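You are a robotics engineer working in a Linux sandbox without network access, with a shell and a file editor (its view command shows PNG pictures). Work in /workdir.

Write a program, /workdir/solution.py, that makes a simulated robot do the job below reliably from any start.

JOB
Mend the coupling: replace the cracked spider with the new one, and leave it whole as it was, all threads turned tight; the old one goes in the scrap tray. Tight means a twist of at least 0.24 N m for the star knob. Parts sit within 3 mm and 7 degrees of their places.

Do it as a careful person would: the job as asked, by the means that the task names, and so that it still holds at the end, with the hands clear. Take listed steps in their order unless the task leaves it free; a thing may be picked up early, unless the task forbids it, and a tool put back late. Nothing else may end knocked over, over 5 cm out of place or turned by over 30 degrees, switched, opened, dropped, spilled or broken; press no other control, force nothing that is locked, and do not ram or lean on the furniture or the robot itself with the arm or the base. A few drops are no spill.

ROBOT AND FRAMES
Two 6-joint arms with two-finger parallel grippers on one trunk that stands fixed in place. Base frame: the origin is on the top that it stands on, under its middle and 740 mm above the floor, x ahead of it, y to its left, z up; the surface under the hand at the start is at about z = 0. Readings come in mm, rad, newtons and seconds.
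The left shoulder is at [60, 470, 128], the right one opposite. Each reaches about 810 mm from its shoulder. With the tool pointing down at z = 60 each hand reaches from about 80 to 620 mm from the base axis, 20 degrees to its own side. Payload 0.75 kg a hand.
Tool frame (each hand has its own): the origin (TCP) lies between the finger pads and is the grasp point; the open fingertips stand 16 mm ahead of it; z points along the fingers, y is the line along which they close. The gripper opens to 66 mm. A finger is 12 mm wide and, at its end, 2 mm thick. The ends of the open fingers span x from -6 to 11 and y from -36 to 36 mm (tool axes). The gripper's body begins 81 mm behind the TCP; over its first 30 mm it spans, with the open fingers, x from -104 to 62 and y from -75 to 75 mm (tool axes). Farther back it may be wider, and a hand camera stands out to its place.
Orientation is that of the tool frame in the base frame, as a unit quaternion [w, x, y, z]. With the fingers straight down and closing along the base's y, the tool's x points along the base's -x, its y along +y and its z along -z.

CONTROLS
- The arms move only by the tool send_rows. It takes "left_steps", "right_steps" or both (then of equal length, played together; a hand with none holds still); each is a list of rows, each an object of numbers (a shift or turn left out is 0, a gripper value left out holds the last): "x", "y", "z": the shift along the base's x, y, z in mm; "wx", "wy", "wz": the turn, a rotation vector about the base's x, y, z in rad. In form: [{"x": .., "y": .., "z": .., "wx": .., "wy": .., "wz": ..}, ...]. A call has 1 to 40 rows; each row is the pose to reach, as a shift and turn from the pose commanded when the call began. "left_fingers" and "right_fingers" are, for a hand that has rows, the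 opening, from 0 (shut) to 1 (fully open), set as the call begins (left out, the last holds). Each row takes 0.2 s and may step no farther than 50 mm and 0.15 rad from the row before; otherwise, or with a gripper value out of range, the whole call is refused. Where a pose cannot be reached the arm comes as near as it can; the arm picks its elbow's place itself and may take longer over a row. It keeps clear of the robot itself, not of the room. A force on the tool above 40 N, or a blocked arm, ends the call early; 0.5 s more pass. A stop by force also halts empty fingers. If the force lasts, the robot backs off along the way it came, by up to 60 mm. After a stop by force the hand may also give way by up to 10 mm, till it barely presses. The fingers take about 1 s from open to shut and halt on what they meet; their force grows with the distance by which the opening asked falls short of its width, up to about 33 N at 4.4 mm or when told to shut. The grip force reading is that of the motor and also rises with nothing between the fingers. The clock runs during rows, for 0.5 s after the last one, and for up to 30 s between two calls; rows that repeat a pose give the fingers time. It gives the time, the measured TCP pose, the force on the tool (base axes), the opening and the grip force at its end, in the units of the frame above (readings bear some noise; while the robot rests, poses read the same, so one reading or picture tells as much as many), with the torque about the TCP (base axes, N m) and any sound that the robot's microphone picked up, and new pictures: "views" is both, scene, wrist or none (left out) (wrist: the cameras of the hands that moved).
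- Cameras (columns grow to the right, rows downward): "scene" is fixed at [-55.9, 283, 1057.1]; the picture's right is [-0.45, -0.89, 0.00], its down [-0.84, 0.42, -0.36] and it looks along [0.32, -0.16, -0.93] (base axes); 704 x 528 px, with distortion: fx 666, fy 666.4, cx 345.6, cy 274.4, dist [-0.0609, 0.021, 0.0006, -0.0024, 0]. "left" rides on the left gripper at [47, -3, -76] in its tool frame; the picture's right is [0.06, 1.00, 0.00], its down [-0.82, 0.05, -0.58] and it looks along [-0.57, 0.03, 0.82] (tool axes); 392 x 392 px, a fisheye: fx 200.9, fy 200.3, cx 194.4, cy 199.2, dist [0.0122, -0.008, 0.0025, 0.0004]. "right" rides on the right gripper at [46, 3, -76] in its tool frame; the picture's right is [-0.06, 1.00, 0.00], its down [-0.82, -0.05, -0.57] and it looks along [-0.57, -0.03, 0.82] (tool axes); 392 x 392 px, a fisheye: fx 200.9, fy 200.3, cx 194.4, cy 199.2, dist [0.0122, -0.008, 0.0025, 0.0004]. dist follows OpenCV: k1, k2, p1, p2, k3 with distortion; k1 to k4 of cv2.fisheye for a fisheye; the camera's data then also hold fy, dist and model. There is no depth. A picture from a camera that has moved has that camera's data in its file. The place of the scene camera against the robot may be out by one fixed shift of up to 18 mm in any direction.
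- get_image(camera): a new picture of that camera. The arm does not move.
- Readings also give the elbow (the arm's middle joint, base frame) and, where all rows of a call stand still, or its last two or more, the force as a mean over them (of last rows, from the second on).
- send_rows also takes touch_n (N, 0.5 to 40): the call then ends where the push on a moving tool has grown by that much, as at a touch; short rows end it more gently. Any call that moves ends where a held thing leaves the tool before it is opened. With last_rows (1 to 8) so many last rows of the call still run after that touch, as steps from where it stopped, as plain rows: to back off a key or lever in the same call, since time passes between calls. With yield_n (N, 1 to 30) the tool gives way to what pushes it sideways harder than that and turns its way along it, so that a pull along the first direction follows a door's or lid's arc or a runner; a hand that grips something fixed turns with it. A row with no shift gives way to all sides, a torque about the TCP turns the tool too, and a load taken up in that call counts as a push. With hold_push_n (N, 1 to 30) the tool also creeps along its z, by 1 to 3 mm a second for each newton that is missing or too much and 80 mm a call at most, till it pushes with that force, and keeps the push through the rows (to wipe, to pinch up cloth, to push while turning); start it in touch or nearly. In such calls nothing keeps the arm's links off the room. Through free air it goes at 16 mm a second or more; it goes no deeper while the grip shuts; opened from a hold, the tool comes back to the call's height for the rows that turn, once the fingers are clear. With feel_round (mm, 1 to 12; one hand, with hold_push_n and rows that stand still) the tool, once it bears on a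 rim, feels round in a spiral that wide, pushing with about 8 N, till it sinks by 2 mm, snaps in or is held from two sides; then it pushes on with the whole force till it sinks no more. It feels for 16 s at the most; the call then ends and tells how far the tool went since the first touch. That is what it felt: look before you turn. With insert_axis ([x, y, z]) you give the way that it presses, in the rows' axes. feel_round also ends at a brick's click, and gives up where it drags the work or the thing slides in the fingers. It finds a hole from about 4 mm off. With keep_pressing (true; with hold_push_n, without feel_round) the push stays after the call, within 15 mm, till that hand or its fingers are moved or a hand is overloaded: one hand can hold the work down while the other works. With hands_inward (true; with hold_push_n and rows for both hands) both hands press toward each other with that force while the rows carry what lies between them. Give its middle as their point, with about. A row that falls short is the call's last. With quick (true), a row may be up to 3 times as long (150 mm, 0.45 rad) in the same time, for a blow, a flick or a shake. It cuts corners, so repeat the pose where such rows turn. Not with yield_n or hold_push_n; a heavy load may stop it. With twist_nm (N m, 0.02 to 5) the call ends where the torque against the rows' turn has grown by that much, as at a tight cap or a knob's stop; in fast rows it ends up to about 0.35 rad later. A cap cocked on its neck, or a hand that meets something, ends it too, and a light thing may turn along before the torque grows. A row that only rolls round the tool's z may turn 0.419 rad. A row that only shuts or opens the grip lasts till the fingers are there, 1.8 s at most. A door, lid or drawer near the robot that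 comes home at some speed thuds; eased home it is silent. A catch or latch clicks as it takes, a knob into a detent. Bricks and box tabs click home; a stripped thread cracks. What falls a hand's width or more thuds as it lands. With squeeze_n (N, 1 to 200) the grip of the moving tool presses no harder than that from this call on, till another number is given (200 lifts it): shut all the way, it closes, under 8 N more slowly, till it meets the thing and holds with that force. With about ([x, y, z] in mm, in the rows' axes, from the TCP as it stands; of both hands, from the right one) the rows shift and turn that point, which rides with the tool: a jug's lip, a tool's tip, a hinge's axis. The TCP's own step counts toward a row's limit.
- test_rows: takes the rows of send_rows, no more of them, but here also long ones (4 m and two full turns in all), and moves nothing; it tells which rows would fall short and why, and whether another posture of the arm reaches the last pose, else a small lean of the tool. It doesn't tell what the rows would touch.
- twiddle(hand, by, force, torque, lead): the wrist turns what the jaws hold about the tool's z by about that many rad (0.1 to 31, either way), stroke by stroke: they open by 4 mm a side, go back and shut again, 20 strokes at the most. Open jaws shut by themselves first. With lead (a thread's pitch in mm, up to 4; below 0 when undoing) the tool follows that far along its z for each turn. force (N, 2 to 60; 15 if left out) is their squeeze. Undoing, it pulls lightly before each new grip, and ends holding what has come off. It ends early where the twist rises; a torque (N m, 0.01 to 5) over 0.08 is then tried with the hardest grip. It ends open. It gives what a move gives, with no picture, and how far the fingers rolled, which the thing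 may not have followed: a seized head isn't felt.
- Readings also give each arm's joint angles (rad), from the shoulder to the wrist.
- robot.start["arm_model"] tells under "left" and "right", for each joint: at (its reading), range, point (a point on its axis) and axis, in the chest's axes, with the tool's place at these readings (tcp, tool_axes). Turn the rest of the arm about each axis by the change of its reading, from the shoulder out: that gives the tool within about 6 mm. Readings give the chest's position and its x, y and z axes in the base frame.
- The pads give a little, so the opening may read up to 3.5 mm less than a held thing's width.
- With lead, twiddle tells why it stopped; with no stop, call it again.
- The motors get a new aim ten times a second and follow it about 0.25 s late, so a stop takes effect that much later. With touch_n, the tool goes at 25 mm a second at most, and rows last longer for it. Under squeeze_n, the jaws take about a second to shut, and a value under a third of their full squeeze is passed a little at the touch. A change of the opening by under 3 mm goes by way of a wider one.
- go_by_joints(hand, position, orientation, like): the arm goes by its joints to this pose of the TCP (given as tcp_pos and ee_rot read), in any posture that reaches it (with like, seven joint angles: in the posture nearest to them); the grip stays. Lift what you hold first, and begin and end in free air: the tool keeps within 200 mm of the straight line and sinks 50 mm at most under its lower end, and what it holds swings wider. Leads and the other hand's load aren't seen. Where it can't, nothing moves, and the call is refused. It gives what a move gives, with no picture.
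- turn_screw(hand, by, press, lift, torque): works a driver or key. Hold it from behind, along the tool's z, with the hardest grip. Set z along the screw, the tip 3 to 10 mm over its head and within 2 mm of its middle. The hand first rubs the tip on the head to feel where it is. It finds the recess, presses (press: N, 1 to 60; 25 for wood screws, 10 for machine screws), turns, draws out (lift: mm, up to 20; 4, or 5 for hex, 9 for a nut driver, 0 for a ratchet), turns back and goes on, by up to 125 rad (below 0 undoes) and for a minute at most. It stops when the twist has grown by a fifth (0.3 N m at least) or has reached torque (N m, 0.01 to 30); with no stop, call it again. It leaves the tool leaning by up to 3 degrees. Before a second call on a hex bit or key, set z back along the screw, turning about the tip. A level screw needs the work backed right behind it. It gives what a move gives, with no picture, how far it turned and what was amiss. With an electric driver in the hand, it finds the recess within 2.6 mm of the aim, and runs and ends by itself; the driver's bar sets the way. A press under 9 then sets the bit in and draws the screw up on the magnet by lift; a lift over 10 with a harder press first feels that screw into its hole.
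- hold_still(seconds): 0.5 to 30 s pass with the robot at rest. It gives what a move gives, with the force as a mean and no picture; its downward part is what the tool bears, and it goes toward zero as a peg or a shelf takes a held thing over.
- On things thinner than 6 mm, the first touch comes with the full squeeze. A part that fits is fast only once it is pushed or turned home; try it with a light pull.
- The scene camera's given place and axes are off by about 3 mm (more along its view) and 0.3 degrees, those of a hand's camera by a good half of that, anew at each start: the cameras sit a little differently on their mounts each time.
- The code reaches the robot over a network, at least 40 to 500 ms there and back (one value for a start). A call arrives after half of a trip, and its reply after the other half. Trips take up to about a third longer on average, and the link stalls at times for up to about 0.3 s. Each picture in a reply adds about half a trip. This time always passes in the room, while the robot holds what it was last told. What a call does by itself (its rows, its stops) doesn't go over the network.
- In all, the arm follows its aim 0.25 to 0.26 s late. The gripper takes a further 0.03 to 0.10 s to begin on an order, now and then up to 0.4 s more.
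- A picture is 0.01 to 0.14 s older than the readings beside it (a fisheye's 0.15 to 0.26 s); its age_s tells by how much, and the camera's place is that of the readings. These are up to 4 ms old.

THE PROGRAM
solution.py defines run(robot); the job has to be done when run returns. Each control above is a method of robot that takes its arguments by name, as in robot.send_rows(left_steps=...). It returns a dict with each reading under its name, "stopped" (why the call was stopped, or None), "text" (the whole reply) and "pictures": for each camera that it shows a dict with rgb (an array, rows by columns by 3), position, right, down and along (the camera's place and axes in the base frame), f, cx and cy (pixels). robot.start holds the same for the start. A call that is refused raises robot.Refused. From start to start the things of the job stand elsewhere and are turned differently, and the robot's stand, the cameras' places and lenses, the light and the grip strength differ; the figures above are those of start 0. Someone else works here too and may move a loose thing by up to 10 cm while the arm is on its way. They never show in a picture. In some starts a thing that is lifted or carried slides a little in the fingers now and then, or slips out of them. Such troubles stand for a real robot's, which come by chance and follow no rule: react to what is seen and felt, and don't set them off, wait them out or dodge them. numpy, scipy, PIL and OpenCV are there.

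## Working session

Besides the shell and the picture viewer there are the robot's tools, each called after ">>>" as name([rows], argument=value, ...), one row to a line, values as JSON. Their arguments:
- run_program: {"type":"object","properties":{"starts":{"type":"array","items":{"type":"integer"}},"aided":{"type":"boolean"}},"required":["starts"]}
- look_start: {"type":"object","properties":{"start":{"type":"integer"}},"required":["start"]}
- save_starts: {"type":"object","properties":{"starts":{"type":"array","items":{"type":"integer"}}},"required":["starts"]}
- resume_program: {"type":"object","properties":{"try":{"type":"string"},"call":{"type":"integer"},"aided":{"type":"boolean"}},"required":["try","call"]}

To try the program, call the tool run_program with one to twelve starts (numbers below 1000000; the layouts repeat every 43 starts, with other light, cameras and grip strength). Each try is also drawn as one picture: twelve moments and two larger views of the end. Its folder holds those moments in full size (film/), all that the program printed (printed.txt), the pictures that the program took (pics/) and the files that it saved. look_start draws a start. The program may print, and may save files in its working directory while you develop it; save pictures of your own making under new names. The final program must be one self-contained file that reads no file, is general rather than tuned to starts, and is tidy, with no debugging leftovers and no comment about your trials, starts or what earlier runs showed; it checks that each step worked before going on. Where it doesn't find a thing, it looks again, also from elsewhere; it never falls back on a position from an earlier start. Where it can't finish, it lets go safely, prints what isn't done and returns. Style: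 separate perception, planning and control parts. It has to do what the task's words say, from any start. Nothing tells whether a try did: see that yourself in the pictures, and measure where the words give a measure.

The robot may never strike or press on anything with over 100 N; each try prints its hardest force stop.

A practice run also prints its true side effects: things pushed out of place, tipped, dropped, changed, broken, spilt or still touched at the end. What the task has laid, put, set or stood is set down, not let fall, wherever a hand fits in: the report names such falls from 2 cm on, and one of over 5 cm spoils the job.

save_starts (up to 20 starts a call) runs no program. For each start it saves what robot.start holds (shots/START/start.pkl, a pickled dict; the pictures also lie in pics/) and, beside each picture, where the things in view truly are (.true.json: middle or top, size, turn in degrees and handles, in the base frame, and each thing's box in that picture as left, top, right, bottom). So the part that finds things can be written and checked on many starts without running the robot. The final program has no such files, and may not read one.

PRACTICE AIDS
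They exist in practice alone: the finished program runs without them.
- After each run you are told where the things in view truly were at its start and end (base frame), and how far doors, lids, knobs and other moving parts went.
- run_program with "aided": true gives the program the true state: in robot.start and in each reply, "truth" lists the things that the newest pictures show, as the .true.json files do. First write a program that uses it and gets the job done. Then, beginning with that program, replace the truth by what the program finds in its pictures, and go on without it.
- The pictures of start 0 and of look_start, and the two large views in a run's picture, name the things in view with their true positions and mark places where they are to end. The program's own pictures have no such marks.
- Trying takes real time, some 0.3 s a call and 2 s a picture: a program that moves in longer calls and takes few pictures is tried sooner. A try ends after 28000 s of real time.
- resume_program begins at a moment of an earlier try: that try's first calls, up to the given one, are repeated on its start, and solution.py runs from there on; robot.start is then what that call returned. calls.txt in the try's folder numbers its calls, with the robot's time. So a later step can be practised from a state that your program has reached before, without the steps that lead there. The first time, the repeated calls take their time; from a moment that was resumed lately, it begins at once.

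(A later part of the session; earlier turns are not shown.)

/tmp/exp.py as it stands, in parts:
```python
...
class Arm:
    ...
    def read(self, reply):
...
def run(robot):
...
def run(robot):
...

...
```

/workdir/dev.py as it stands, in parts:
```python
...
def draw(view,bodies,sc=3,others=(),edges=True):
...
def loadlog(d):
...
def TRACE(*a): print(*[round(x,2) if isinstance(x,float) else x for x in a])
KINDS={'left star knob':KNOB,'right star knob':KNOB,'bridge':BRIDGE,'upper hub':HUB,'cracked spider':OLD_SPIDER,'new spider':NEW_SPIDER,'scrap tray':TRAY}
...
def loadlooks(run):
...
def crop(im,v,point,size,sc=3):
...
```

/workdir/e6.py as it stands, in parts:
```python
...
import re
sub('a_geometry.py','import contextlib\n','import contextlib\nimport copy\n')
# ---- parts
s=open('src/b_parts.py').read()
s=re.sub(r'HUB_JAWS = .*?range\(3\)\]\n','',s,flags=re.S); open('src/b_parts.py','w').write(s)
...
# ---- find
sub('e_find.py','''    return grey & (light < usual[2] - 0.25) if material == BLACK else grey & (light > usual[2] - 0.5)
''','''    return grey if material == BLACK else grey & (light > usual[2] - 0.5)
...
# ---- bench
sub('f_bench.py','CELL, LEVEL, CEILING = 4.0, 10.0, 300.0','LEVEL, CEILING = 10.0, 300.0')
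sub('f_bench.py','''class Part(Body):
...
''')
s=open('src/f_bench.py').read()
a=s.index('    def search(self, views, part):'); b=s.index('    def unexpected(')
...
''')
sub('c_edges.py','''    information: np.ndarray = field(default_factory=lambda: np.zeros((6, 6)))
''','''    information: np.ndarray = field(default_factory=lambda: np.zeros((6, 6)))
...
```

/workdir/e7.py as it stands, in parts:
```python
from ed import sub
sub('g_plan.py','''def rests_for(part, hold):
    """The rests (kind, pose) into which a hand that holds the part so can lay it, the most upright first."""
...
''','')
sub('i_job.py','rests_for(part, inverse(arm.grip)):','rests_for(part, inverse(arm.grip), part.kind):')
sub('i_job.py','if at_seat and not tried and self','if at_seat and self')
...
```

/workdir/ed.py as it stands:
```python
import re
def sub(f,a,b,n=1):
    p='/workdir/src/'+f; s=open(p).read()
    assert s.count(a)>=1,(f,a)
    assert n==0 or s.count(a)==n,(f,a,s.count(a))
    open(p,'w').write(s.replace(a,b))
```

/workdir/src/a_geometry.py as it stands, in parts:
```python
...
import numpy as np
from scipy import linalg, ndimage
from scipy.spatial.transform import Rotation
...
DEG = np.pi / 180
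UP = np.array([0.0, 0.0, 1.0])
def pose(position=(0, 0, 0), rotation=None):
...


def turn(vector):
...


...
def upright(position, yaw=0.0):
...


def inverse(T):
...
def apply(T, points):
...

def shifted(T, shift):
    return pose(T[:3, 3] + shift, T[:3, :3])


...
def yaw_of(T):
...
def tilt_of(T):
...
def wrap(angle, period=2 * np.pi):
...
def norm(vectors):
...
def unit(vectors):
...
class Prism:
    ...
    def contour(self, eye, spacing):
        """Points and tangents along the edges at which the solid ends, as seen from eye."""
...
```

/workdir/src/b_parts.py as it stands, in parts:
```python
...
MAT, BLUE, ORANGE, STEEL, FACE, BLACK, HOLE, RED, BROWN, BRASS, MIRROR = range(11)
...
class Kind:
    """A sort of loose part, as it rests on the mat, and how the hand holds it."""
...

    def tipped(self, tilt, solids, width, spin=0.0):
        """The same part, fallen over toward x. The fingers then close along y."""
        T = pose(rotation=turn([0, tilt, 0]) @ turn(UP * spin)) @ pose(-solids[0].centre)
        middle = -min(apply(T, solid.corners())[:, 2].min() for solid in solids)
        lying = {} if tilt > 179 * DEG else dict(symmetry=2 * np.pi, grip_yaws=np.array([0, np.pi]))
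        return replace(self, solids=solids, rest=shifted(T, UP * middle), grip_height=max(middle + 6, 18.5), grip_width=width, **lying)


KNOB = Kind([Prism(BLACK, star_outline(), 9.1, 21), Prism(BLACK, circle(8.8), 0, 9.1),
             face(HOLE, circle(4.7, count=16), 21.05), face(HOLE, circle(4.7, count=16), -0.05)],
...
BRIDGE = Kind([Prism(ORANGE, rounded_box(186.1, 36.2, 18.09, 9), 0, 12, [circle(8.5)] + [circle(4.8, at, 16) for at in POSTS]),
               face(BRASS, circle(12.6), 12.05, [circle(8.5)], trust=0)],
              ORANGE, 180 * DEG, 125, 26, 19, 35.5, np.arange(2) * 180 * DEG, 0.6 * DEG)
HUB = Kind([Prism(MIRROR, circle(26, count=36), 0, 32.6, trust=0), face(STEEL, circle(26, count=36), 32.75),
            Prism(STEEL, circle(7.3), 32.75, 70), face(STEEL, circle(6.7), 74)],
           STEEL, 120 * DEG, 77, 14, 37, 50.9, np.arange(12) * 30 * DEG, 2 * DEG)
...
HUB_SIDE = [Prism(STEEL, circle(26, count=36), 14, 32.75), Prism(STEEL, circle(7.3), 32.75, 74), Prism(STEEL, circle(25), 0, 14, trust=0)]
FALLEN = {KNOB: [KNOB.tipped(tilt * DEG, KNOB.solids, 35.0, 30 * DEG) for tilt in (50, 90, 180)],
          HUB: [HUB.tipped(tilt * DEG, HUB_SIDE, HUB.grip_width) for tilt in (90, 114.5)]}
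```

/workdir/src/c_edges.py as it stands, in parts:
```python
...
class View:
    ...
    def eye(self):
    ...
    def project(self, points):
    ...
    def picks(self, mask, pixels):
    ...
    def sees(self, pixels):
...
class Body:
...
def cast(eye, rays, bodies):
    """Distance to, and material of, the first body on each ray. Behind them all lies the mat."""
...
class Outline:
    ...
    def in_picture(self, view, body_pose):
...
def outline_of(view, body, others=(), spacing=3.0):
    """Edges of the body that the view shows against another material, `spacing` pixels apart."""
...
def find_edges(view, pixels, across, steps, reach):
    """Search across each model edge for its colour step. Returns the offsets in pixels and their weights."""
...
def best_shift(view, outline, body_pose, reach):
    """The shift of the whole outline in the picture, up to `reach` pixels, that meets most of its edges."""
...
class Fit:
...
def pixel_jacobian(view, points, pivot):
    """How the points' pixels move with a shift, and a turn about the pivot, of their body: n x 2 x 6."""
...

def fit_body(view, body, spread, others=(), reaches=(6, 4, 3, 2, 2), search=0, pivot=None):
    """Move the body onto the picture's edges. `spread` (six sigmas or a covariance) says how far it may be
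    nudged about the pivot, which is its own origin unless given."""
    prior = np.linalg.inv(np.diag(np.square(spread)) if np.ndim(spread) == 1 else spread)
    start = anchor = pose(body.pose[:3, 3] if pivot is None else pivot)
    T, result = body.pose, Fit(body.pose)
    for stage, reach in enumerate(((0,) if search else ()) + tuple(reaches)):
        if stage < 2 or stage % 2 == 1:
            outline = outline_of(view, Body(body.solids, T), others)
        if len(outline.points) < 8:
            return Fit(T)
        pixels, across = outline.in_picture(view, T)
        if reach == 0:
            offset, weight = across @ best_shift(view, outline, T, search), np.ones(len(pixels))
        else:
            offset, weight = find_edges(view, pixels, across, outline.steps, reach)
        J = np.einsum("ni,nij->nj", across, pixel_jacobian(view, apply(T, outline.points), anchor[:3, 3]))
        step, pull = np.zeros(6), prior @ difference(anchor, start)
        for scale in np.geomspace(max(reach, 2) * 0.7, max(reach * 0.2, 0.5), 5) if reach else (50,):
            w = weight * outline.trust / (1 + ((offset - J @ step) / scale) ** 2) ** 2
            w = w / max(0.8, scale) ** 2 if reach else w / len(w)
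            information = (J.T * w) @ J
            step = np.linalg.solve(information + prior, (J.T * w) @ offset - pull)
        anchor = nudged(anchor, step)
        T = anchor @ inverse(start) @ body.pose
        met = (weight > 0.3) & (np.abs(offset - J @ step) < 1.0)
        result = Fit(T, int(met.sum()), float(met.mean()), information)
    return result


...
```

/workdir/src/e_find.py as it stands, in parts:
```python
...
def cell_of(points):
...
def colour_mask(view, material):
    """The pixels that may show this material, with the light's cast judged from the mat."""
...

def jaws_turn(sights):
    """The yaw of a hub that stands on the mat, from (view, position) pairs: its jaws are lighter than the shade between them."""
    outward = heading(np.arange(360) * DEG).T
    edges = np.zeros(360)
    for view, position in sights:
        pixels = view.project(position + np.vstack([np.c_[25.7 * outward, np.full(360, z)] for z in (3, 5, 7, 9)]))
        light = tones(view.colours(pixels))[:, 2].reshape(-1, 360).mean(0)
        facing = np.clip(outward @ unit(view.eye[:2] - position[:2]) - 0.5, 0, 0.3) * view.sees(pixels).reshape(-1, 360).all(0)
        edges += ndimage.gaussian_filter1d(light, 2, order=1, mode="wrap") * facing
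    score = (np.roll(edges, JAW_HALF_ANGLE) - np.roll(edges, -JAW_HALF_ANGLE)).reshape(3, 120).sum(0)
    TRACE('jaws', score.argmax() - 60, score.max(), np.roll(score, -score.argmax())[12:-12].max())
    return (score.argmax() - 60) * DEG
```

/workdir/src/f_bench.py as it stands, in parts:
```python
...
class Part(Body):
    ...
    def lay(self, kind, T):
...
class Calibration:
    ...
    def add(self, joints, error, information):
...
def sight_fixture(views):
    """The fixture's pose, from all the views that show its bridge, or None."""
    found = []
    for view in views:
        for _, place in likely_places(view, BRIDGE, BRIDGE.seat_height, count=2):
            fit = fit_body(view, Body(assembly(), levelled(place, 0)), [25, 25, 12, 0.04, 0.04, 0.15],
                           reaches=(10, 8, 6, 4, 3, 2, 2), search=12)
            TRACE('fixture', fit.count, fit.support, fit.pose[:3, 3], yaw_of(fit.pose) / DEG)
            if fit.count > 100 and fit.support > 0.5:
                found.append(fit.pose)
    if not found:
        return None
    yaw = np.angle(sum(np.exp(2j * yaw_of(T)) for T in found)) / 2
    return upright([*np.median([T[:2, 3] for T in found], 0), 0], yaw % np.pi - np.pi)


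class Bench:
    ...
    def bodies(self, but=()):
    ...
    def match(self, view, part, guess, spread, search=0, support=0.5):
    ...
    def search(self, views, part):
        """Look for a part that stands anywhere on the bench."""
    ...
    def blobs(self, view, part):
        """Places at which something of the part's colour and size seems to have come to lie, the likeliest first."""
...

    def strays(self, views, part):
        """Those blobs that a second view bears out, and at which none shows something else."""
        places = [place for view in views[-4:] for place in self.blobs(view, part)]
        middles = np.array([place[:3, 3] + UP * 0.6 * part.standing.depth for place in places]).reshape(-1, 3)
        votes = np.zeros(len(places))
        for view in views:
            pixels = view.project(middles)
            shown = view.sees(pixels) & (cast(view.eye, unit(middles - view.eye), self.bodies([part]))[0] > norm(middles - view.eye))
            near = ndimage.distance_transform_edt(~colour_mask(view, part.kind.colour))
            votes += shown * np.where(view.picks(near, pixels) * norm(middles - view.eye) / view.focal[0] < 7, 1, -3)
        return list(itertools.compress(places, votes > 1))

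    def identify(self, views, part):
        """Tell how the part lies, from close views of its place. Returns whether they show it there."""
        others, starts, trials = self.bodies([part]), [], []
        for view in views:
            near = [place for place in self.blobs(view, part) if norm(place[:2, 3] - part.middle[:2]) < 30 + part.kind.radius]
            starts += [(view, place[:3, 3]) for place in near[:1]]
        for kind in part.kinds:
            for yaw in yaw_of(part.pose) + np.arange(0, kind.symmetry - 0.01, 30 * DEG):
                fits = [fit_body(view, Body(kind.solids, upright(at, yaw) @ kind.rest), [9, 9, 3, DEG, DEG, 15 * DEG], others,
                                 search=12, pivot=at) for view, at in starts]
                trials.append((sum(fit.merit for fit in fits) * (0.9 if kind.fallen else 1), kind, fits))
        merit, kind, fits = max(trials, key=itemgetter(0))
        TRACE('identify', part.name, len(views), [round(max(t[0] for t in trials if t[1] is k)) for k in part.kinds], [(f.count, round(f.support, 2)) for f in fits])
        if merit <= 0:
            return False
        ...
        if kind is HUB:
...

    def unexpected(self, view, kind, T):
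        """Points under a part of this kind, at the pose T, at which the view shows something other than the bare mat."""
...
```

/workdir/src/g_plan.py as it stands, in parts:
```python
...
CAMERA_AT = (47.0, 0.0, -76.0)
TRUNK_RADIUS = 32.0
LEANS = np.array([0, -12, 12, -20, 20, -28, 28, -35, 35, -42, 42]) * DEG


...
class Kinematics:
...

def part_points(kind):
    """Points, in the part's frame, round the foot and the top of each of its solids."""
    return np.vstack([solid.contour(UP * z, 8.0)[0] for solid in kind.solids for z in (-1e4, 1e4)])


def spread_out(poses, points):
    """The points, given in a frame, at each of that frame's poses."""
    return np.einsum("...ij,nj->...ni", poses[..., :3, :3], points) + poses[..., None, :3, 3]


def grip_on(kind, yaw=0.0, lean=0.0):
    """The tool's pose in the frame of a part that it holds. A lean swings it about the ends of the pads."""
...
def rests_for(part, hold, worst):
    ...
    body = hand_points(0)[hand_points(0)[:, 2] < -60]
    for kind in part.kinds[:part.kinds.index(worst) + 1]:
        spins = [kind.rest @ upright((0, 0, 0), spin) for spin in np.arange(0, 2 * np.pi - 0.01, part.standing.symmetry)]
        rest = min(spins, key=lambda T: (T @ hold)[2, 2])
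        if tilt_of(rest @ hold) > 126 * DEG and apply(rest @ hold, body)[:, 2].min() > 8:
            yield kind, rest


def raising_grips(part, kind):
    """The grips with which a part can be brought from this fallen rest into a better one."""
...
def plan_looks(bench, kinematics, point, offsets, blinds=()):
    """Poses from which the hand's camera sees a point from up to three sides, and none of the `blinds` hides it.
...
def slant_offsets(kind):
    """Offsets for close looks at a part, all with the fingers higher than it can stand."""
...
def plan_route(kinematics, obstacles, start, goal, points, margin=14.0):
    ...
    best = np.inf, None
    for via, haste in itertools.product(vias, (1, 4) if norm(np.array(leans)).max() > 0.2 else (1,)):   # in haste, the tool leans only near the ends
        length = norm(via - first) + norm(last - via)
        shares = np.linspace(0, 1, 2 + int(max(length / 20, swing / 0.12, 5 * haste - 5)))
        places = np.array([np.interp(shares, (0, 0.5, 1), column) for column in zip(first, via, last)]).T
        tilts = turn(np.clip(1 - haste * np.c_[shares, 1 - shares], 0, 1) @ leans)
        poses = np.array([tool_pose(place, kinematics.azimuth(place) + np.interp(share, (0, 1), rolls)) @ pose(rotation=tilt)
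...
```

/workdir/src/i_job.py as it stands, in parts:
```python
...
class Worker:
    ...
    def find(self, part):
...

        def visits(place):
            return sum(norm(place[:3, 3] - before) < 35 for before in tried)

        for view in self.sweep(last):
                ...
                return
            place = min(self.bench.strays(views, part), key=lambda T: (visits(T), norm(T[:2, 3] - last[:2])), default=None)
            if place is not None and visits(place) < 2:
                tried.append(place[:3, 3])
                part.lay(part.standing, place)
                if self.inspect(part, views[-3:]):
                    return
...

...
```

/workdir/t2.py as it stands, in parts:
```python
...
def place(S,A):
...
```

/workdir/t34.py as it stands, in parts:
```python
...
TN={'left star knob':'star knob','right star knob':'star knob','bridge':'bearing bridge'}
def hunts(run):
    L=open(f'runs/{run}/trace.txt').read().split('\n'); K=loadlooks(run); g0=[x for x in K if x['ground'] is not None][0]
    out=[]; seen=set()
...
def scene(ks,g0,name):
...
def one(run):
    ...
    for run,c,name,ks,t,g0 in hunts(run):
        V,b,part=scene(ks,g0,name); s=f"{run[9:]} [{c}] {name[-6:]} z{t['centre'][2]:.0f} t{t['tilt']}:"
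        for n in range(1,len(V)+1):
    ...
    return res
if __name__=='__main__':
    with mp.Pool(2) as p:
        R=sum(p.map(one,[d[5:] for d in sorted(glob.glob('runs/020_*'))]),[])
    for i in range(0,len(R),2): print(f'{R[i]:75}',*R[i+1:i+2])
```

```bash
cd /workdir && grep -n "fit_body(" src/*.py | cut -c1-150 && cat > e8.py <<'EOF'
from ed import sub
sub('g_plan.py','''    for via, haste in itertools.product(vias, (1, 4) if norm(np.array(leans)).max() > 0.2 else (1,)):   # in haste, the tool leans only near the ends
''','''    for via, (kept, haste) in itertools.product(vias, LEAN_FADES[:1 + int(norm(np.array(leans)).max() > 0.2)]):
''')
sub('g_plan.py','''np.clip(1 - haste * np.c_[shares, 1 - shares], 0, 1) @ leans''','''np.clip(kept - haste * np.c_[shares, 1 - shares], 0, 1) @ leans''')
sub('g_plan.py','''TRUNK_RADIUS = 32.0
''','''TRUNK_RADIUS = 32.0
LEAN_FADES = ((1.0, 1), (0.75, 3))   # the share of its lean that the tool keeps over either end of a way, and how fast that fades
''')
# joint fits
sub('c_edges.py','''def fit_body(view, body, spread, others=(), reaches=(6, 4, 3, 2, 2), search=0, pivot=None):
    """Move the body onto the picture's edges. `spread` (six sigmas or a covariance) says how far it may be
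    nudged about the pivot, which is its own origin unless given."""
''','''def edge_misses(view, outline, body_pose, pivot, reach, search):
    """How far the picture's edges lie from the outline's, the weight of each, and how they change with a nudge of the body."""
    pixels, across = outline.in_picture(view, body_pose)
    if reach == 0:
        offset, weight = across @ best_shift(view, outline, body_pose, search), np.ones(len(pixels))
    else:
        offset, weight = find_edges(view, pixels, across, outline.steps, reach)
    return offset, weight, outline.trust, np.einsum("ni,nij->nj", across, pixel_jacobian(view, apply(body_pose, outline.points), pivot))


def fit_body(views, body, spread, others=(), reaches=(6, 4, 3, 2, 2), search=0, pivot=None):
    """Move the body onto the pictures' edges. `spread` (six sigmas or a covariance) says how far it may be
    nudged about the pivot, which is its own origin unless given."""
''')
sub('c_edges.py','''            outline = outline_of(view, Body(body.solids, T), others)
        if len(outline.points) < 8:
            return Fit(T)
        pixels, across = outline.in_picture(view, T)
        if reach == 0:
            offset, weight = across @ best_shift(view, outline, T, search), np.ones(len(pixels))
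        else:
            offset, weight = find_edges(view, pixels, across, outline.steps, reach)
        J = np.einsum("ni,nij->nj", across, pixel_jacobian(view, apply(T, outline.points), anchor[:3, 3]))
''','''            outlines = [(view, outline_of(view, Body(body.solids, T), others)) for view in views]
        misses = [edge_misses(view, outline, T, anchor[:3, 3], reach, search) for view, outline in outlines if len(outline.points) >= 8]
        if not misses:
            return Fit(T)
        offset, weight, trust, J = (np.concatenate(column) for column in zip(*misses))
''')
sub('c_edges.py','weight * outline.trust / (1','weight * trust / (1')
sub('f_bench.py','fit_body(view, ','fit_body([view], ',0)
sub('i_job.py','fit_body(view, ','fit_body([view], ',0)
# kinds
sub('b_parts.py','''    def tipped(self, tilt, solids, width, spin=0.0):
        """The same part, fallen over toward x. The fingers then close along y."""
        T = pose(rotation=turn([0, tilt, 0]) @ turn(UP * spin)) @ pose(-solids[0].centre)
''','''    def tipped(self, tilt, solids, width, spin=(0, 0, 0), reach=10.0):
        """The same part, given a spin and then fallen over toward x. The fingers close along y, and `reach` past its middle."""
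        T = pose(rotation=turn([0, tilt, 0]) @ turn(spin)) @ pose(-solids[0].centre)
''')
sub('b_parts.py','grip_height=max(middle + 6, 18.5)','grip_height=max(middle + 16 - reach, 18.5)')
sub('b_parts.py','''FALLEN = {KNOB: [KNOB.tipped(tilt * DEG, KNOB.solids, 35.0, 30 * DEG) for tilt in (50, 90, 180)],
          HUB: [HUB.tipped(tilt * DEG, HUB_SIDE, HUB.grip_width) for tilt in (90, 114.5)]}''',
'''# The ways in which parts lie on the mat after a fall, best first. (The bridge, whose faces are alike, topples flat from its one.)
FALLEN = {KNOB: [KNOB.tipped(tilt * DEG, KNOB.solids, 35.0, UP * 30 * DEG) for tilt in (50, 90, 180)],
          HUB: [HUB.tipped(tilt * DEG, HUB_SIDE, HUB.grip_width) for tilt in (90, 114.5)],
          BRIDGE: [BRIDGE.tipped(0, BRIDGE.solids, 11.5, (63 * DEG, 0, 0))]}
# The ways in which they may lean on other things.
PROPPED = {HUB: [HUB] + [HUB.tipped(tilt * DEG, HUB_SIDE, HUB.grip_width) for tilt in range(15, 170, 15)],
           BRIDGE: [BRIDGE] + [BRIDGE.tipped(tilt * DEG, BRIDGE.solids, BRIDGE.grip_width) for tilt in range(10, 70, 10)]
           + [BRIDGE.tipped(tilt * DEG, BRIDGE.solids, 11.5, (90 * DEG, 0, 0), 3.0) for tilt in range(0, 70, 10)]}''')
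sub('g_plan.py','''    for kind in part.kinds[:part.kinds.index(worst) + 1]:
''','''    for kind in part.kinds:
''')
sub('g_plan.py','''            yield kind, rest
''','''            yield kind, rest
        if kind is worst:
            return
''')
sub('g_plan.py','''def part_points(kind):
    """Points, in the part's frame, round the foot and the top of each of its solids."""
    return np.vstack([solid.contour(UP * z, 8.0)[0] for solid in kind.solids for z in (-1e4, 1e4)])


def spread_out(poses, points):
    """The points, given in a frame, at each of that frame's poses."""
    return np.einsum("...ij,nj->...ni", poses[..., :3, :3], points) + poses[..., None, :3, 3]


''','')
sub('a_geometry.py','''def shifted(T, shift):''','''def spread_out(poses, points):
    """The points, given in a frame, at each of that frame's poses."""
    return np.einsum("...ij,nj->...ni", poses[..., :3, :3], points) + poses[..., None, :3, 3]


def shifted(T, shift):''')
sub('b_parts.py','''KNOB = Kind(''','''def part_points(kind):
    """Points, in the part's frame, round the foot and the top of each of its solids."""
    return np.vstack([solid.contour(UP * z, 8.0)[0] for solid in kind.solids for z in (-1e4, 1e4)])


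KNOB = Kind(''')
a=open('src/f_bench.py').read()
i,j=a.index('    def strays('),a.index('    def unexpected(')
a=a[:i]+'''    def votes(self, views, part, points, slack):
        """For each point, the views that show the part's colour within `slack` of it, where the mat or the fixture's
        plate should show, less three times those that show another colour."""
        votes = np.zeros(len(points))
        for view in views:
            pixels, reach = view.project(points), points - view.eye
            distance, behind = cast(view.eye, unit(reach), self.bodies([part]))
            off = view.picks(ndimage.distance_transform_edt(~colour_mask(view, part.kind.colour)), pixels) * norm(reach) / view.focal[0]
            votes += (view.sees(pixels) & (distance > norm(reach))) * np.where(off < slack, np.isin(behind, (MAT, BLUE)), -3)
        return votes

    def lump(self, views, part, around):
        """The points of the largest piece of space near `around` in which two views or more show the part's colour."""
        across = np.arange(-120, 121, 5.0)
        points = np.stack(np.meshgrid(around[0] + across, around[1] + across, np.arange(3, 170, 5.0), indexing="ij"), -1)
        votes = self.votes(views, part, points.reshape(-1, 3), 1.5).reshape(points.shape[:3])
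        labels = ndimage.label((votes > 1) & self.ground.plain[cell_of(points)])[0]
        return points[labels == np.bincount(labels[labels > 0], minlength=2)[1:].argmax() + 1]

    def strays(self, views, part, last):
        """Where the part's middle may be: in blobs that a second view bears out, or in a lump near its last place."""
        middles = np.array([place[:3, 3] + part.standing.solids[0].centre for view in views[-4:] for place in self.blobs(view, part)])
        found = list(middles[self.votes(views, part, middles, 7.0) > 1]) if len(middles) else []
        lump = self.lump(views, part, last) if part.standing in PROPPED and 3 <= len(views) <= 5 else ()
        return found + ([lump.mean(0)] if len(lump) > 120 else [])

    def fits_at_rest(self, views, part):
        """Fits of the part in each way in which it can lie on the mat, near the place where it is thought to be."""
        near = [[place[:3, 3] for place in self.blobs(view, part) if norm(place[:2, 3] - part.middle[:2]) < 30 + part.kind.radius] for view in views]
        if any(near):
            at = np.median([places[0] for places in near if places], 0)
            for kind in part.kinds:
                for yaw in yaw_of(part.pose) + np.arange(0, kind.symmetry - 0.01, (10 if part.standing is BRIDGE else 30) * DEG):
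                    yield kind, fit_body(views, Body(kind.solids, upright(at, yaw) @ kind.rest), [9, 9, 3, DEG, DEG, 15 * DEG],
                                         self.bodies([part]), search=12, pivot=at)

    def fits_propped(self, views, part):
        """Fits of the part, at any height and slant, from the poses that fill its lump best."""
        lump, starts = self.lump(views, part, part.middle), []
        if len(lump) < 120:
            return
        nearest, middle = spatial.cKDTree(lump), lump.mean(0)
        for kind in PROPPED[part.standing]:
            centred = shifted(kind.rest, -apply(kind.rest, kind.solids[0].centre))
            poses = np.array([upright(middle, yaw) @ centred for yaw in np.arange(0, kind.symmetry - 0.01, 12 * DEG)])
            misses = nearest.query(spread_out(poses, part_points(kind)))[0]
            starts += [(miss, kind, T) for miss, T in zip(np.square(misses).mean(1), poses)]
        for _, kind, T in sorted(starts, key=itemgetter(0))[:24]:
            roll = 1e-4 if part.standing is HUB else 20 * DEG   # the hub looks the same however it is turned about its axis
            spread = [8 * DEG, 8 * DEG, roll] if part.standing is HUB else [roll, 6 * DEG, 6 * DEG]
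            covariance = linalg.block_diag(64 * np.eye(3), T[:3, :3] @ np.diag(np.square(spread)) @ T[:3, :3].T)
            yield kind, fit_body(views, Body(kind.solids, T), covariance, self.bodies([part]), (8, 6, 4, 3, 2, 2), 10, middle)

    def identify(self, views, part):
        """Tell how the part lies, from close views of its place. Returns whether they show it there."""
        trials = [(fit.merit * (0.9 if kind.fallen else 1), kind, fit) for kind, fit in self.fits_at_rest(views, part)]
        if part.standing in PROPPED:
            trials += [(fit.merit * 0.7, kind, fit) for kind, fit in self.fits_propped(views, part)]
        merit, kind, fit = max(trials, key=itemgetter(0), default=(0, None, None))
        TRACE('identify', part.name, len(views), [round(max([t[0] for t in trials if t[1] is k], default=0)) for k in part.kinds], round(merit), fit and (fit.count, round(fit.support, 2)))
        if merit <= 0:
            return False
        part.lay(kind, fit.pose)
        if kind is HUB:
            part.pose = upright(part.position, jaws_turn(views, part.position))
        TRACE('lies', part.name, part.middle, tilt_of(part.pose) / DEG, yaw_of(part.pose @ inverse(kind.rest)) / DEG, 'rest', tilt_of(kind.rest) / DEG)
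        return True

'''+a[j:]
open('src/f_bench.py','w').write(a)
sub('a_geometry.py','from scipy import linalg, ndimage','from scipy import linalg, ndimage, spatial')
sub('e_find.py','''def jaws_turn(sights):
    """The yaw of a hub that stands on the mat, from (view, position) pairs: its jaws are lighter than the shade between them."""''',
'''def jaws_turn(views, position):
    """The yaw of a hub that stands at this position: its jaws are lighter than the shade between them."""''')
sub('e_find.py','    for view, position in sights:','    for view in views:')
sub('i_job.py','''            return sum(norm(place[:3, 3] - before) < 35 for before in tried)
''','''            return sum(norm(place - before) < 35 for before in tried)
''')
sub('i_job.py','''            place = min(self.bench.strays(views, part), key=lambda T: (visits(T), norm(T[:2, 3] - last[:2])), default=None)
            if place is not None and visits(place) < 2:
                tried.append(place[:3, 3])
                part.lay(part.standing, place)
''','''            place = min(self.bench.strays(views, part, last), key=lambda at: (visits(at), norm(at[:2] - last[:2])), default=None)
            if place is not None and visits(place) < 2:
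                tried.append(place)
                part.lay(part.standing, upright(place - part.standing.solids[0].centre))
''')
EOF
python3 e8.py && cat > t36.py <<'EOF'
from dev import *
import dev,re,multiprocessing as mp
dev.TRACE=lambda *a:None
from t34 import TN,scene
def cases(run):
    L=open(f'runs/{run}/trace.txt').read().split('\n'); K=loadlooks(run); g0=[x for x in K if x['ground'] is not None][0]; seen=set()
    for l in L:
        m=re.match(r'\[(\d+)\] identify (.*?) (\d) \[',l)
        if not m or m[3]=='0': continue
        c,name,n=int(m[1]),m[2],int(m[3]); ks=[k for k in K if k['call']<=c][-n:]
        guess=apply(ks[0]['parts'][name][1],KINDS[name].solids[0].centre)
        tr=[t for k in ks for t in (k['truth'] or []) if t['name']==TN.get(name,name) and 'centre' in t and norm(np.array(t['centre'][:2])-guess[:2])<70]
        key=(name,tuple(np.round(guess/20)))
        if key in seen: continue
        seen.add(key); yield c,name,ks,(tr[0] if tr else None),g0,l
def one(run):
    cv2.setNumThreads(1); res=[]
    for c,name,ks,t,g0,l in cases(run):
        if len(sys.argv)>1 and not re.search(sys.argv[1],name): continue
        V,b,part=scene(ks,g0,name); log=[]; dev.TRACE=lambda *a:log.append(a); t0=time.time()
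        ok=b.identify(V,part); a=[x for x in log if x[0]=='identify'][0]
        s=f"{run[9:]}[{c}] {name[-4:]} n{len(V)} "+(f"z{t['centre'][2]:.0f} t{t['tilt']}" if t else 'none')+f" {a[3]} {a[4]} {a[5]}"
        if ok:
            mid=apply(part.pose,[0,0,{HUB:37,KNOB:10.5}.get(part.standing,6)])
            s+=f" -> t{tilt_of(part.pose)/DEG:.0f}{'' if part.kind in part.kinds else 'P'}"+(f" d{norm(mid[:2]-t['centre'][:2]):.0f},{mid[2]-t['centre'][2]:.0f}" if t else '')
            if t and part.kind is HUB: s+=f" y{wrap(yaw_of(part.pose)-t['yaw']*DEG,120*DEG)/DEG:.0f}"
        res.append(s.replace(', ',',')+f' {time.time()-t0:.0f}s')
    return res
if __name__=='__main__':
    with mp.Pool(2) as p:
        R=sum(p.map(one,[d[5:] for d in sorted(glob.glob('runs/020_*'))],1),[])
    for i in range(0,len(R),2): print(f'{R[i]:75}',*R[i+1:i+2])
EOF
time python3 t36.py "hub|bridge"
```

```text
src/c_edges.py:189:def fit_body(view, body, spread, others=(), reaches=(6, 4, 3, 2, 2), search=0, pivot=None):
src/f_bench.py:123:            fit = fit_body(view, Body(assembly(), levelled(place, 0)), [25, 25, 12, 0.04, 0.04, 0.15],
src/f_bench.py:164:        fit = fit_body(view, Body(solids, self.fixture.pose), 4 * covariance, others, pivot=pivot, **options)
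src/f_bench.py:174:        fit = fit_body(view, Body(part.solids, guess), spread, self.bodies([part]), reaches, search)
src/f_bench.py:243:                fits = [fit_body(view, Body(kind.solids, upright(at, yaw) @ kind.rest), [9, 9, 3, DEG, DEG, 15 * DEG], others,
src/i_job.py:124:        firm, loose = (fit_body(view, part, axes @ np.diag(np.square(spread)) @ axes.T, self.bench.bodies([part]), pivot=tool[:3, 3],
0[208]  hub n3 z37 t0 [86,-84,-67] 86 (142,0.72) -> t0 d7,-1 y1 3s          10[233]  hub n2 none [0,0,0] -21 (25,0.31) 1s
10[237]  hub n2 z112 t46 [-97,-42,-18] -18 (0,0.0) 2s                       10[245]  hub n2 none [0,0,0] 0 None 0s
10[258]  hub n2 none [0,0,0] -14 (0,0.0) 1s                                 10[267]  hub n2 none [-72,-28,-32] -23 (24,0.3) 2s
10[279]  hub n2 none [0,0,0] -24 (22,0.28) 1s                               10[288]  hub n2 none [0,0,0] -20 (15,0.25) 1s
10[295]  hub n3 none [0,0,0] -14 (0,0.0) 1s                                 10[311]  hub n3 none [0,0,0] 0 None 0s
10[320]  hub n2 none [0,0,0] -14 (0,0.0) 1s                                 10[326]  hub n3 none [0,0,0] -22 (9,0.18) 1s
10[342]  hub n2 none [-101,-37,-40] -37 (16,0.22) 2s                        10[355]  hub n2 none [0,0,0] -29 (19,0.24) 1s
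10[379]  hub n3 none [-71,-94,-94] -23 (18,0.26) 3s                         10[404]  hub n2 none [-66,-37,-31] -14 (0,0.0) 1s
10[406]  hub n2 none [0,0,0] -14 (0,0.0) 1s                                 10[408]  hub n2 none [0,0,0] -14 (0,0.0) 1s
10[419]  hub n2 none [0,0,0] -52 (7,0.08) 1s                                10[421]  hub n2 none [0,0,0] -14 (0,0.0) 1s
10[423]  hub n2 none [0,0,0] -14 (0,0.0) 1s                                 10[425]  hub n2 none [0,0,0] -14 (0,0.0) 1s
10[427]  hub n2 none [0,0,0] -14 (0,0.0) 1s                                 10[463]  hub n2 none [0,0,0] -14 (0,0.0) 1s
10[495]  hub n2 none [0,0,0] -45 (10,0.12) 1s                               10[504]  hub n3 none [0,0,0] -42 (7,0.09) 1s
10[511]  hub n3 none [0,0,0] -33 (20,0.23) 2s                               10[518]  hub n3 none [0,0,0] -14 (0,0.0) 1s
10[525]  hub n3 none [0,0,0] -56 (7,0.07) 1s                                10[535]  hub n3 none [-192,-18,-18] -14 (0,0.0) 2s
10[542]  hub n3 none [0,0,0] -14 (0,0.0) 1s                                 10[547]  hub n2 z112 t46 [-60,-18,-22] -18 (0,0.0) 2s
10[554]  hub n3 none [-160,0,0] -14 (0,0.0) 1s                              10[562]  hub n3 none [0,0,0] -14 (0,0.0) 1s
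10[570]  hub n3 none [0,0,0] -21 (11,0.21) 1s                               10[577]  hub n2 none [0,0,0] -47 (19,0.18) 1s
12[195]  hub n3 z37 t0 [144,-64,-42] 144 (168,0.88) -> t0 d4,-1 y1 3s       12[208] idge n2 z6 t0 [142,42] 142 (180,0.83) -> t0 d5,-0 4s
14[229]  hub n3 z37 t0 [133,-44,-48] 133 (164,0.84) -> t0 d4,-1 y1 3s       17[196]  hub n2 z26 t90 [-91,8,-5] 10 (63,0.57) -> t91P d2,-1 2s
17[322]  hub n2 z37 t0 [90,-15,-28] 90 (111,0.84) -> t0 d3,0 y0 2s          17[386] idge n2 z6 t0 [157,70] 157 (181,0.88) -> t0 d6,-1 4s
19[281]  hub n3 z37 t0 [147,-19,-2] 147 (166,0.9) -> t0 d7,-0 y-2 3s        19[415] idge n3 z6 t180 [289,26] 289 (315,0.92) -> t0 d7,-1 5s
2[214] idge n3 z6 t0 [169,3] 169 (211,0.83) -> t0 d7,-0 5s                  2[254]  hub n3 z29 t131 [-128,-68,10] 38 (103,0.68) -> t133P d7,-1 3s
2[268]  hub n2 none [0,0,0] -27 (22,0.27) 1s                                4[300]  hub n2 z37 t0 [82,-2,-15] 82 (106,0.82) -> t0 d3,1 y1 2s
5[185] idge n2 z6 t0 [170,-19] 170 (192,0.9) -> t0 d1,-0 3s                 5[233]  hub n2 z37 t0 [84,-1,-18] 84 (107,0.82) -> t0 d1,-0 y0 2s
7[172] idge n1 z50 t90 [2,20] 20 (34,0.74) -> t63 d30,-32 1s                7[212]  hub n3 z37 t0 [93,-49,-40] 93 (142,0.74) -> t0 d2,1 y2 3s
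7[214] idge n1 z50 t90 [16,0] 16 (35,0.65) -> t0 d27,-43 1s                 8[165] idge n3 z6 t0 [181,-18] 181 (249,0.79) -> t0 d4,-2 5s
8[186]  hub n2 z26 t90 [-66,23,-16] 23 (67,0.62) -> t90 d6,-2 2s            8[190] idge n2 z6 t0 [164,-35] 164 (191,0.88) -> t0 d4,-3 3s
8[315]  hub n2 z26 t90 [-76,33,-25] 33 (72,0.67) -> t90 d1,0 2s             8[347]  hub n3 z37 t0 [80,-46,-47] 80 (137,0.71) -> t0 d2,-0 y-1 2s
real	1m2.640s
user	1m52.314s
sys	0m1.231s
```

```bash
cd /workdir && cat > t37.py <<'EOF'
from t36 import *
ims=[]
for run,cs in (('020_start17',[196]),('020_start8',[186,315]),('020_start2',[254])):
    for c,name,ks,t,g0,l in cases(run):
        if c not in cs: continue
        V,b,part=scene(ks,g0,name); b.identify(V,part)
        for v in V[:2]: ims.append(crop(draw(v,[part],3,b.bodies([part])),v,part.middle,300,3))
cv2.imwrite('v/p.png',np.vstack([np.hstack(ims[i:i+4]) for i in range(0,8,4)]))
EOF
python3 t37.py
```

```text
(no output)
```

View /workdir/v/p.png

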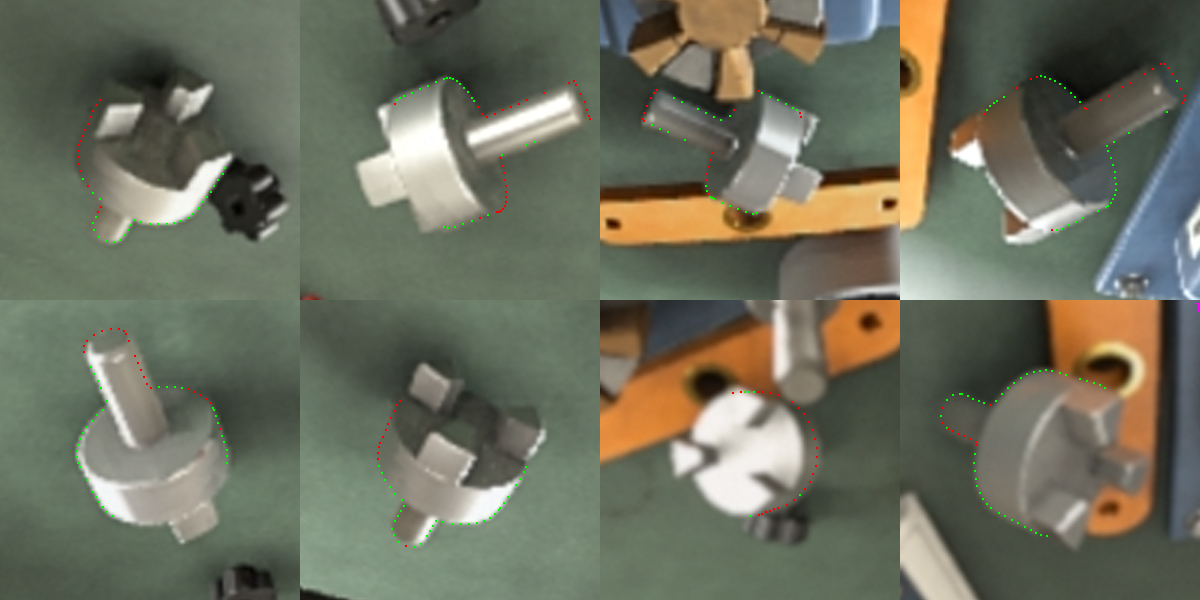

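```bash
cd /workdir && cat > e8.py <<'EOF'
from ed import sub
a=open('src/f_bench.py').read()
i,j=a.index('    def identify('),a.index('    def unexpected(')
a=a[:i]+'''    def identify(self, views, part):
        """Tell how the part lies, from close views of its place. Returns whether they show it there."""
        def rated(fits, liking):
            """The best few, each fitted to one view at a time, since the views' poses differ a little."""
            for kind, fit in sorted(fits, key=lambda trial: -trial[1].merit)[:6]:
                body = Body(kind.solids, fit.pose)
                merit = sum(fit_body([view], body, [1.5] * 3 + [DEG] * 3, self.bodies([part]), (3, 2, 2)).merit for view in views)
                yield merit * liking * (0.9 if kind.fallen else 1), kind, fit.pose

        trials = [*rated(self.fits_at_rest(views, part), 1.0), *rated(self.fits_propped(views, part), 0.8)]
        merit, kind, T = max(trials, key=itemgetter(0), default=(0, None, None))
        TRACE('identify', part.name, len(views), [round(max([t[0] for t in trials if t[1] is k], default=0)) for k in part.kinds], round(merit), round(max([t[0] for t in trials if t[1] not in part.kinds], default=0)))
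        if merit <= 0:
            return False
        part.lay(kind, upright(T[:3, 3], jaws_turn(views, T[:3, 3])) if kind is HUB else T)
        TRACE('lies', part.name, part.middle, tilt_of(part.pose) / DEG, yaw_of(part.pose @ inverse(kind.rest)) / DEG, 'rest', tilt_of(kind.rest) / DEG)
        return True

'''+a[j:]
open('src/f_bench.py','w').write(a)
sub('f_bench.py','''        lump, starts = self.lump(views, part, part.middle), []
        if len(lump) < 120:
            return
''','''        lump, starts = self.lump(views, part, part.middle), []
        if len(lump) == 0:
            return
''')
sub('f_bench.py','''        across = np.arange(-120, 121, 5.0)
''','''        if part.standing not in PROPPED:
            return np.zeros((0, 3))
        across = np.arange(-120, 121, 5.0)
''')
sub('f_bench.py','''        return points[labels == np.bincount(labels[labels > 0], minlength=2)[1:].argmax() + 1]
''','''        sizes = np.bincount(labels[labels > 0], minlength=2)
        return points[(labels == sizes.argmax()) & (sizes.max() > 120)]
''')
sub('f_bench.py','''        lump = self.lump(views, part, last) if part.standing in PROPPED and 3 <= len(views) <= 5 else ()
        return found + ([lump.mean(0)] if len(lump) > 120 else [])
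''','''        lump = self.lump(views, part, last) if 3 <= len(views) <= 5 else ()
        return found + ([lump.mean(0)] if len(lump) else [])
''')
EOF
python3 e8.py && sed -i "s/if len(sys.argv)>1 and not re.search(sys.argv\[1\],name): continue/if len(sys.argv)>1 and not re.search(sys.argv[1],name) or (run[9:]=='10' and c>330): continue/" t36.py && time python3 t36.py "." | awk '{gsub(/  +/,"  ");print}'
```

```text
0[89] knob n2 z11 t0 [59,-29,-12,31] 59 0 -> t0 d6,-1 1s  0[208]  hub n3 z37 t0 [144,0,-48] 144 -27 -> t0 d7,-1 y1 3s
0[268] ider n2 z8 t0 [155] 155 0 -> t0 d8,-4 0s  10[87] knob n3 z16 t90 [-69,-64,82,0] 82 0 -> t90 d11,0 2s
10[155] knob n2 none [0,0,0,0] 0 0 0s  10[159] knob n2 none [0,0,0,0] 0 0 0s
10[165] knob n3 none [0,0,0,0] 0 0 0s  10[169] knob n2 none [0,0,0,0] 0 0 0s
10[180] knob n2 z16 t90 [-36,-11,67,0] 67 0 -> t90 d5,-1 1s  10[233]  hub n2 none [0,0,0] -22 -22 1s
10[237]  hub n2 z112 t46 [0,-37,-36] -26 -26 2s  10[245]  hub n2 none [0,0,0] 0 0 0s
10[258]  hub n2 none [0,0,0] -29 -29 1s  10[267]  hub n2 none [0,-26,-32] -21 -21 2s
10[279]  hub n2 none [0,0,0] -19 -19 1s  10[288]  hub n2 none [0,0,0] -21 -21 1s
10[295]  hub n3 none [0,0,0] -33 -33 1s  10[311]  hub n3 none [0,0,0] 0 0 0s
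10[320]  hub n2 none [0,0,0] -22 -22 1s  10[326]  hub n3 none [0,0,0] -30 -30 1s
12[195]  hub n3 z37 t0 [154,0,-40] 154 -37 -> t0 d4,-1 y1 2s  12[202] knob n3 z11 t0 [91,-44,0,-10] 91 0 -> t0 d3,-2 2s
12[208] idge n2 z6 t0 [147,30] 147 104 -> t0 d5,-0 3s  14[150] knob n1 none [0,0,0,0] 0 0 0s
14[159] knob n3 z13 t50 [0,65,-59,0] 65 0 -> t50 d4,-2 2s  14[229]  hub n3 z37 t0 [132,-40,-43] 132 89 -> t0 d4,-1 y1 3s
14[236] knob n3 z13 t50 [-71,57,-44,0] 57 0 -> t50 d5,-2 2s  14[293] ider n3 z8 t0 [274] 274 0 -> t0 d6,-2 0s
14[466] knob n1 none [0,0,0,0] 0 0 0s  17[84] knob n3 z13 t50 [0,64,-63,0] 64 0 -> t49 d3,-0 2s
17[196]  hub n2 z26 t90 [0,11,-5] 15 15 -> t91P d2,-1 2s  17[322]  hub n2 z37 t0 [105,-14,0] 105 53 -> t0 d3,0 y0 2s
17[386] idge n2 z6 t0 [168,119] 168 125 -> t0 d6,-1 4s  17[387] tray n1 z15 t0 [103] 103 0 -> t0 d6,-10 0s
17[463] knob n3 z11 t0 [180,-27,-41,60] 180 0 -> t0 d4,-2 2s  19[140] knob n2 none [0,0,0,0] 0 0 0s
19[145] knob n2 none [0,0,0,0] 0 0 0s  19[281]  hub n3 z37 t0 [147,-13,-2] 147 76 -> t0 d7,-0 y-2 3s
19[292] knob n2 none [0,0,0,0] 0 0 0s  19[297] knob n1 none [0,0,0,0] 0 0 0s
19[307] knob n3 none [0,-71,-79,-54] -54 0 2s  19[312] knob n2 none [-39,-25,-25,0] -25 0 1s
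19[321] knob n2 none [0,0,0,0] 0 0 0s  19[415] idge n3 z6 t180 [294,24] 294 212 -> t0 d7,-1 5s
19[416] tray n1 z15 t0 [88] 88 0 -> t0 d10,-9 0s  19[478] knob n2 z11 t180 [44,-15,-32,76] 76 0 -> t180 d7,-1 1s
19[506] knob n2 z16 t90 [-29,-25,71,0] 71 0 -> t90 d7,-1 1s  19[551] knob n3 z13 t49 [0,68,-22,0] 68 0 -> t50 d5,-0 2s
19[589] knob n3 z13 t49 [0,122,-56,0] 122 0 -> t50 d6,-1 2s  19[761] knob n3 z13 t49 [0,61,-35,-44] 61 0 -> t50 d6,0 2s
19[814] knob n2 z11 t0 [101,-19,-26,5] 101 0 -> t0 d4,-2 1s  2[91] knob n3 z11 t180 [26,-17,-30,60] 60 0 -> t180 d6,-2 2s
2[97] ider n3 z8 t0 [262] 262 0 -> t1 d7,-1 0s  2[164] knob n3 none [0,0,0,0] 0 0 0s
2[171] knob n3 none [0,-91,-96,-117] -91 0 2s  2[178] knob n3 none [-60,-54,0,0] -54 0 2s
2[188] tray n3 z15 t0 [121] 121 0 -> t1 d6,-9 1s  2[214] idge n3 z6 t0 [169,50] 169 121 -> t0 d7,-0 6s
2[219] knob n2 none [0,0,-19,-26] -19 0 1s  2[254]  hub n3 z29 t131 [0,-75,14] 52 52 -> t133P d7,-1 4s
2[268]  hub n2 none [0,0,0] -12 -12 1s  22[86] knob n3 none [0,0,0,0] 0 0 0s
22[93] knob n3 none [0,0,0,0] 0 0 0s  22[100] knob n2 none [0,0,0,0] 0 0 0s
22[105] knob n2 none [0,0,0,0] 0 0 0s  22[259] ider n3 z8 t0 [278] 278 0 -> t0 d1,-3 0s
4[300]  hub n2 z37 t0 [81,-5,0] 81 50 -> t0 d3,1 y1 2s  4[412] knob n1 z154 t0 [0,0,0,0] 0 0 0s
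4[419] knob n3 z154 t0 [0,0,0,0] 0 0 0s  4[425] knob n3 z154 t0 [0,0,0,0] 0 0 0s
5[185] idge n2 z6 t0 [182,-19] 182 53 -> t0 d1,-0 4s  5[192] knob n3 z11 t0 [130,-45,-45,55] 130 0 -> t0 d1,-2 2s
5[199] ider n3 z8 t0 [194] 194 0 -> t0 d1,-4 0s  5[233]  hub n2 z37 t0 [91,-2,-12] 91 61 -> t0 d1,-0 y0 2s
5[240] knob n3 z11 t0 [144,-40,-39,-39] 144 0 -> t0 d1,-2 2s  5[448] knob n3 z16 t90 [0,-49,93,0] 93 0 -> t90 d1,-1 2s
5[484] knob n3 z13 t50 [0,68,-50,0] 68 0 -> t50 d1,-2 2s  5[524] knob n2 z11 t0 [91,-13,-24,35] 91 0 -> t0 d1,-2 1s
7[172] idge n1 z50 t90 [-2,22] 22 0 -> t63 d30,-32 1s  7[178] ider n3 z8 t0 [252] 252 0 -> t0 d3,-3 0s
7[185] tray n3 z15 t0 [16] 16 0 -> t1 d2,-8 1s  7[212]  hub n3 z37 t0 [162,-46,-53] 162 77 -> t0 d2,1 y2 3s
7[214] idge n1 z50 t90 [15,0] 15 0 -> t0 d27,-43 1s  8[73] knob n1 none [0,0,0,0] 0 0 0s
8[165] idge n3 z6 t0 [188,-16] 188 140 -> t0 d4,-2 5s  8[186]  hub n2 z26 t90 [0,38,-16] 38 -15 -> t90 d6,-2 2s
8[190] idge n2 z6 t0 [176,-34] 176 125 -> t0 d4,-3 3s  8[315]  hub n2 z26 t90 [0,46,-28] 46 34 -> t90 d1,0 2s
8[347]  hub n3 z37 t0 [120,-48,0] 120 88 -> t0 d2,-0 y-1 2s  8[522] knob n3 z11 t180 [38,0,-26,98] 98 0 -> t180 d5,-3 2s
real	1m12.434s
user	2m14.942s
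sys	0m0.882s
```

```bash
cd /workdir && cat > t38.py <<'EOF'
from t34 import *
ims=[]
for run,c0,calls in (('020_start10',225,[226,237,240,547]),('020_start7',158,[159,161,165,167]),('020_start2',246,[247,250,252,256])):
    K=loadlooks(run)
    for run,c,name,ks,t,g0 in hunts(run):
        if c!=c0: continue
        ks=[min(K,key=lambda k:abs(k['call']-c)) for c in calls]
        V,b,part=scene(ks,g0,name); last=part.middle
        for n in (2,3,4):
            t0=time.time(); l=b.lump(V[:n],part,last); print(run,n,len(l),l.mean(0) if len(l) else '',t['centre'],[p.round().tolist() for p in b.strays(V[:n],part,last)][:4],round(time.time()-t0,1))
        part.lay(part.standing,upright(l.mean(0)-part.standing.solids[0].centre)); dev.TRACE=print
        b.identify(V,part); dev.TRACE=lambda *a:None
        print('looks',[T[:3,3].round().tolist() for T in plan_looks(b,Kinematics(loadlog(run)[0]['arm_model']['right'],pose((0,0,128))),part.middle,slant_offsets(part.standing),b.bodies([part]))])
        for v in V: ims.append(crop(draw(v,[part],2,b.bodies([part])),v,part.middle,300,2))
cv2.imwrite('v/p.png',np.vstack([np.hstack(ims[i:i+4]) for i in range(0,12,4)]))
EOF
python3 t38.py | cut -c1-220
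```

```text
020_start10 2 1148 [264.52  16.03  58.28] [242.0, -8.0, 112.0] [[273.0, 43.0, 16.0]] 0.3
020_start10 3 2055 [250.4    6.84  69.93] [242.0, -8.0, 112.0] [[273.0, 43.0, 16.0], [250.0, 7.0, 70.0]] 0.6
020_start10 4 2316 [325.45  12.24 130.41] [242.0, -8.0, 112.0] [[273.0, 43.0, 16.0], [414.0, 25.0, 16.0], [325.0, 12.0, 130.0]] 0.8
identify upper hub 4 [0, -62, -50] -50 -55
looks []
020_start7 2 1254 [ 326.91 -131.61   52.88] [323.0, -131.0, 50.0] [] 0.4
020_start7 3 1316 [ 322.67 -126.52   55.38] [323.0, -131.0, 50.0] [[323.0, -127.0, 55.0]] 0.8
020_start7 4 1208 [ 324.25 -128.59   53.8 ] [323.0, -131.0, 50.0] [[324.0, -129.0, 54.0]] 1.1
identify bridge 4 [0, 0] 273 273
lies bridge [ 323.22 -128.19   49.74] 90.14080144433538 -44.26888789092081 rest 90.0
looks []
020_start2 2 2601 [381.68   5.91 127.37] [362.0, -44.0, 29.0] [[366.0, -41.0, 16.0], [378.0, -65.0, 16.0], [396.0, 241.0, 16.0]] 0.3
020_start2 3 3071 [387.39  -9.76 130.97] [362.0, -44.0, 29.0] [[366.0, -41.0, 16.0], [378.0, -65.0, 16.0], [396.0, 241.0, 16.0], [372.0, -41.0, 16.0]] 0.7
020_start2 4 1551 [393.28  16.55 120.02] [362.0, -44.0, 29.0] [[366.0, -41.0, 16.0], [378.0, -65.0, 16.0], [396.0, 241.0, 16.0], [663.0, -344.0, 16.0]] 1.0
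identify upper hub 4 [-78, 0, 0] -58 -58
looks []
```

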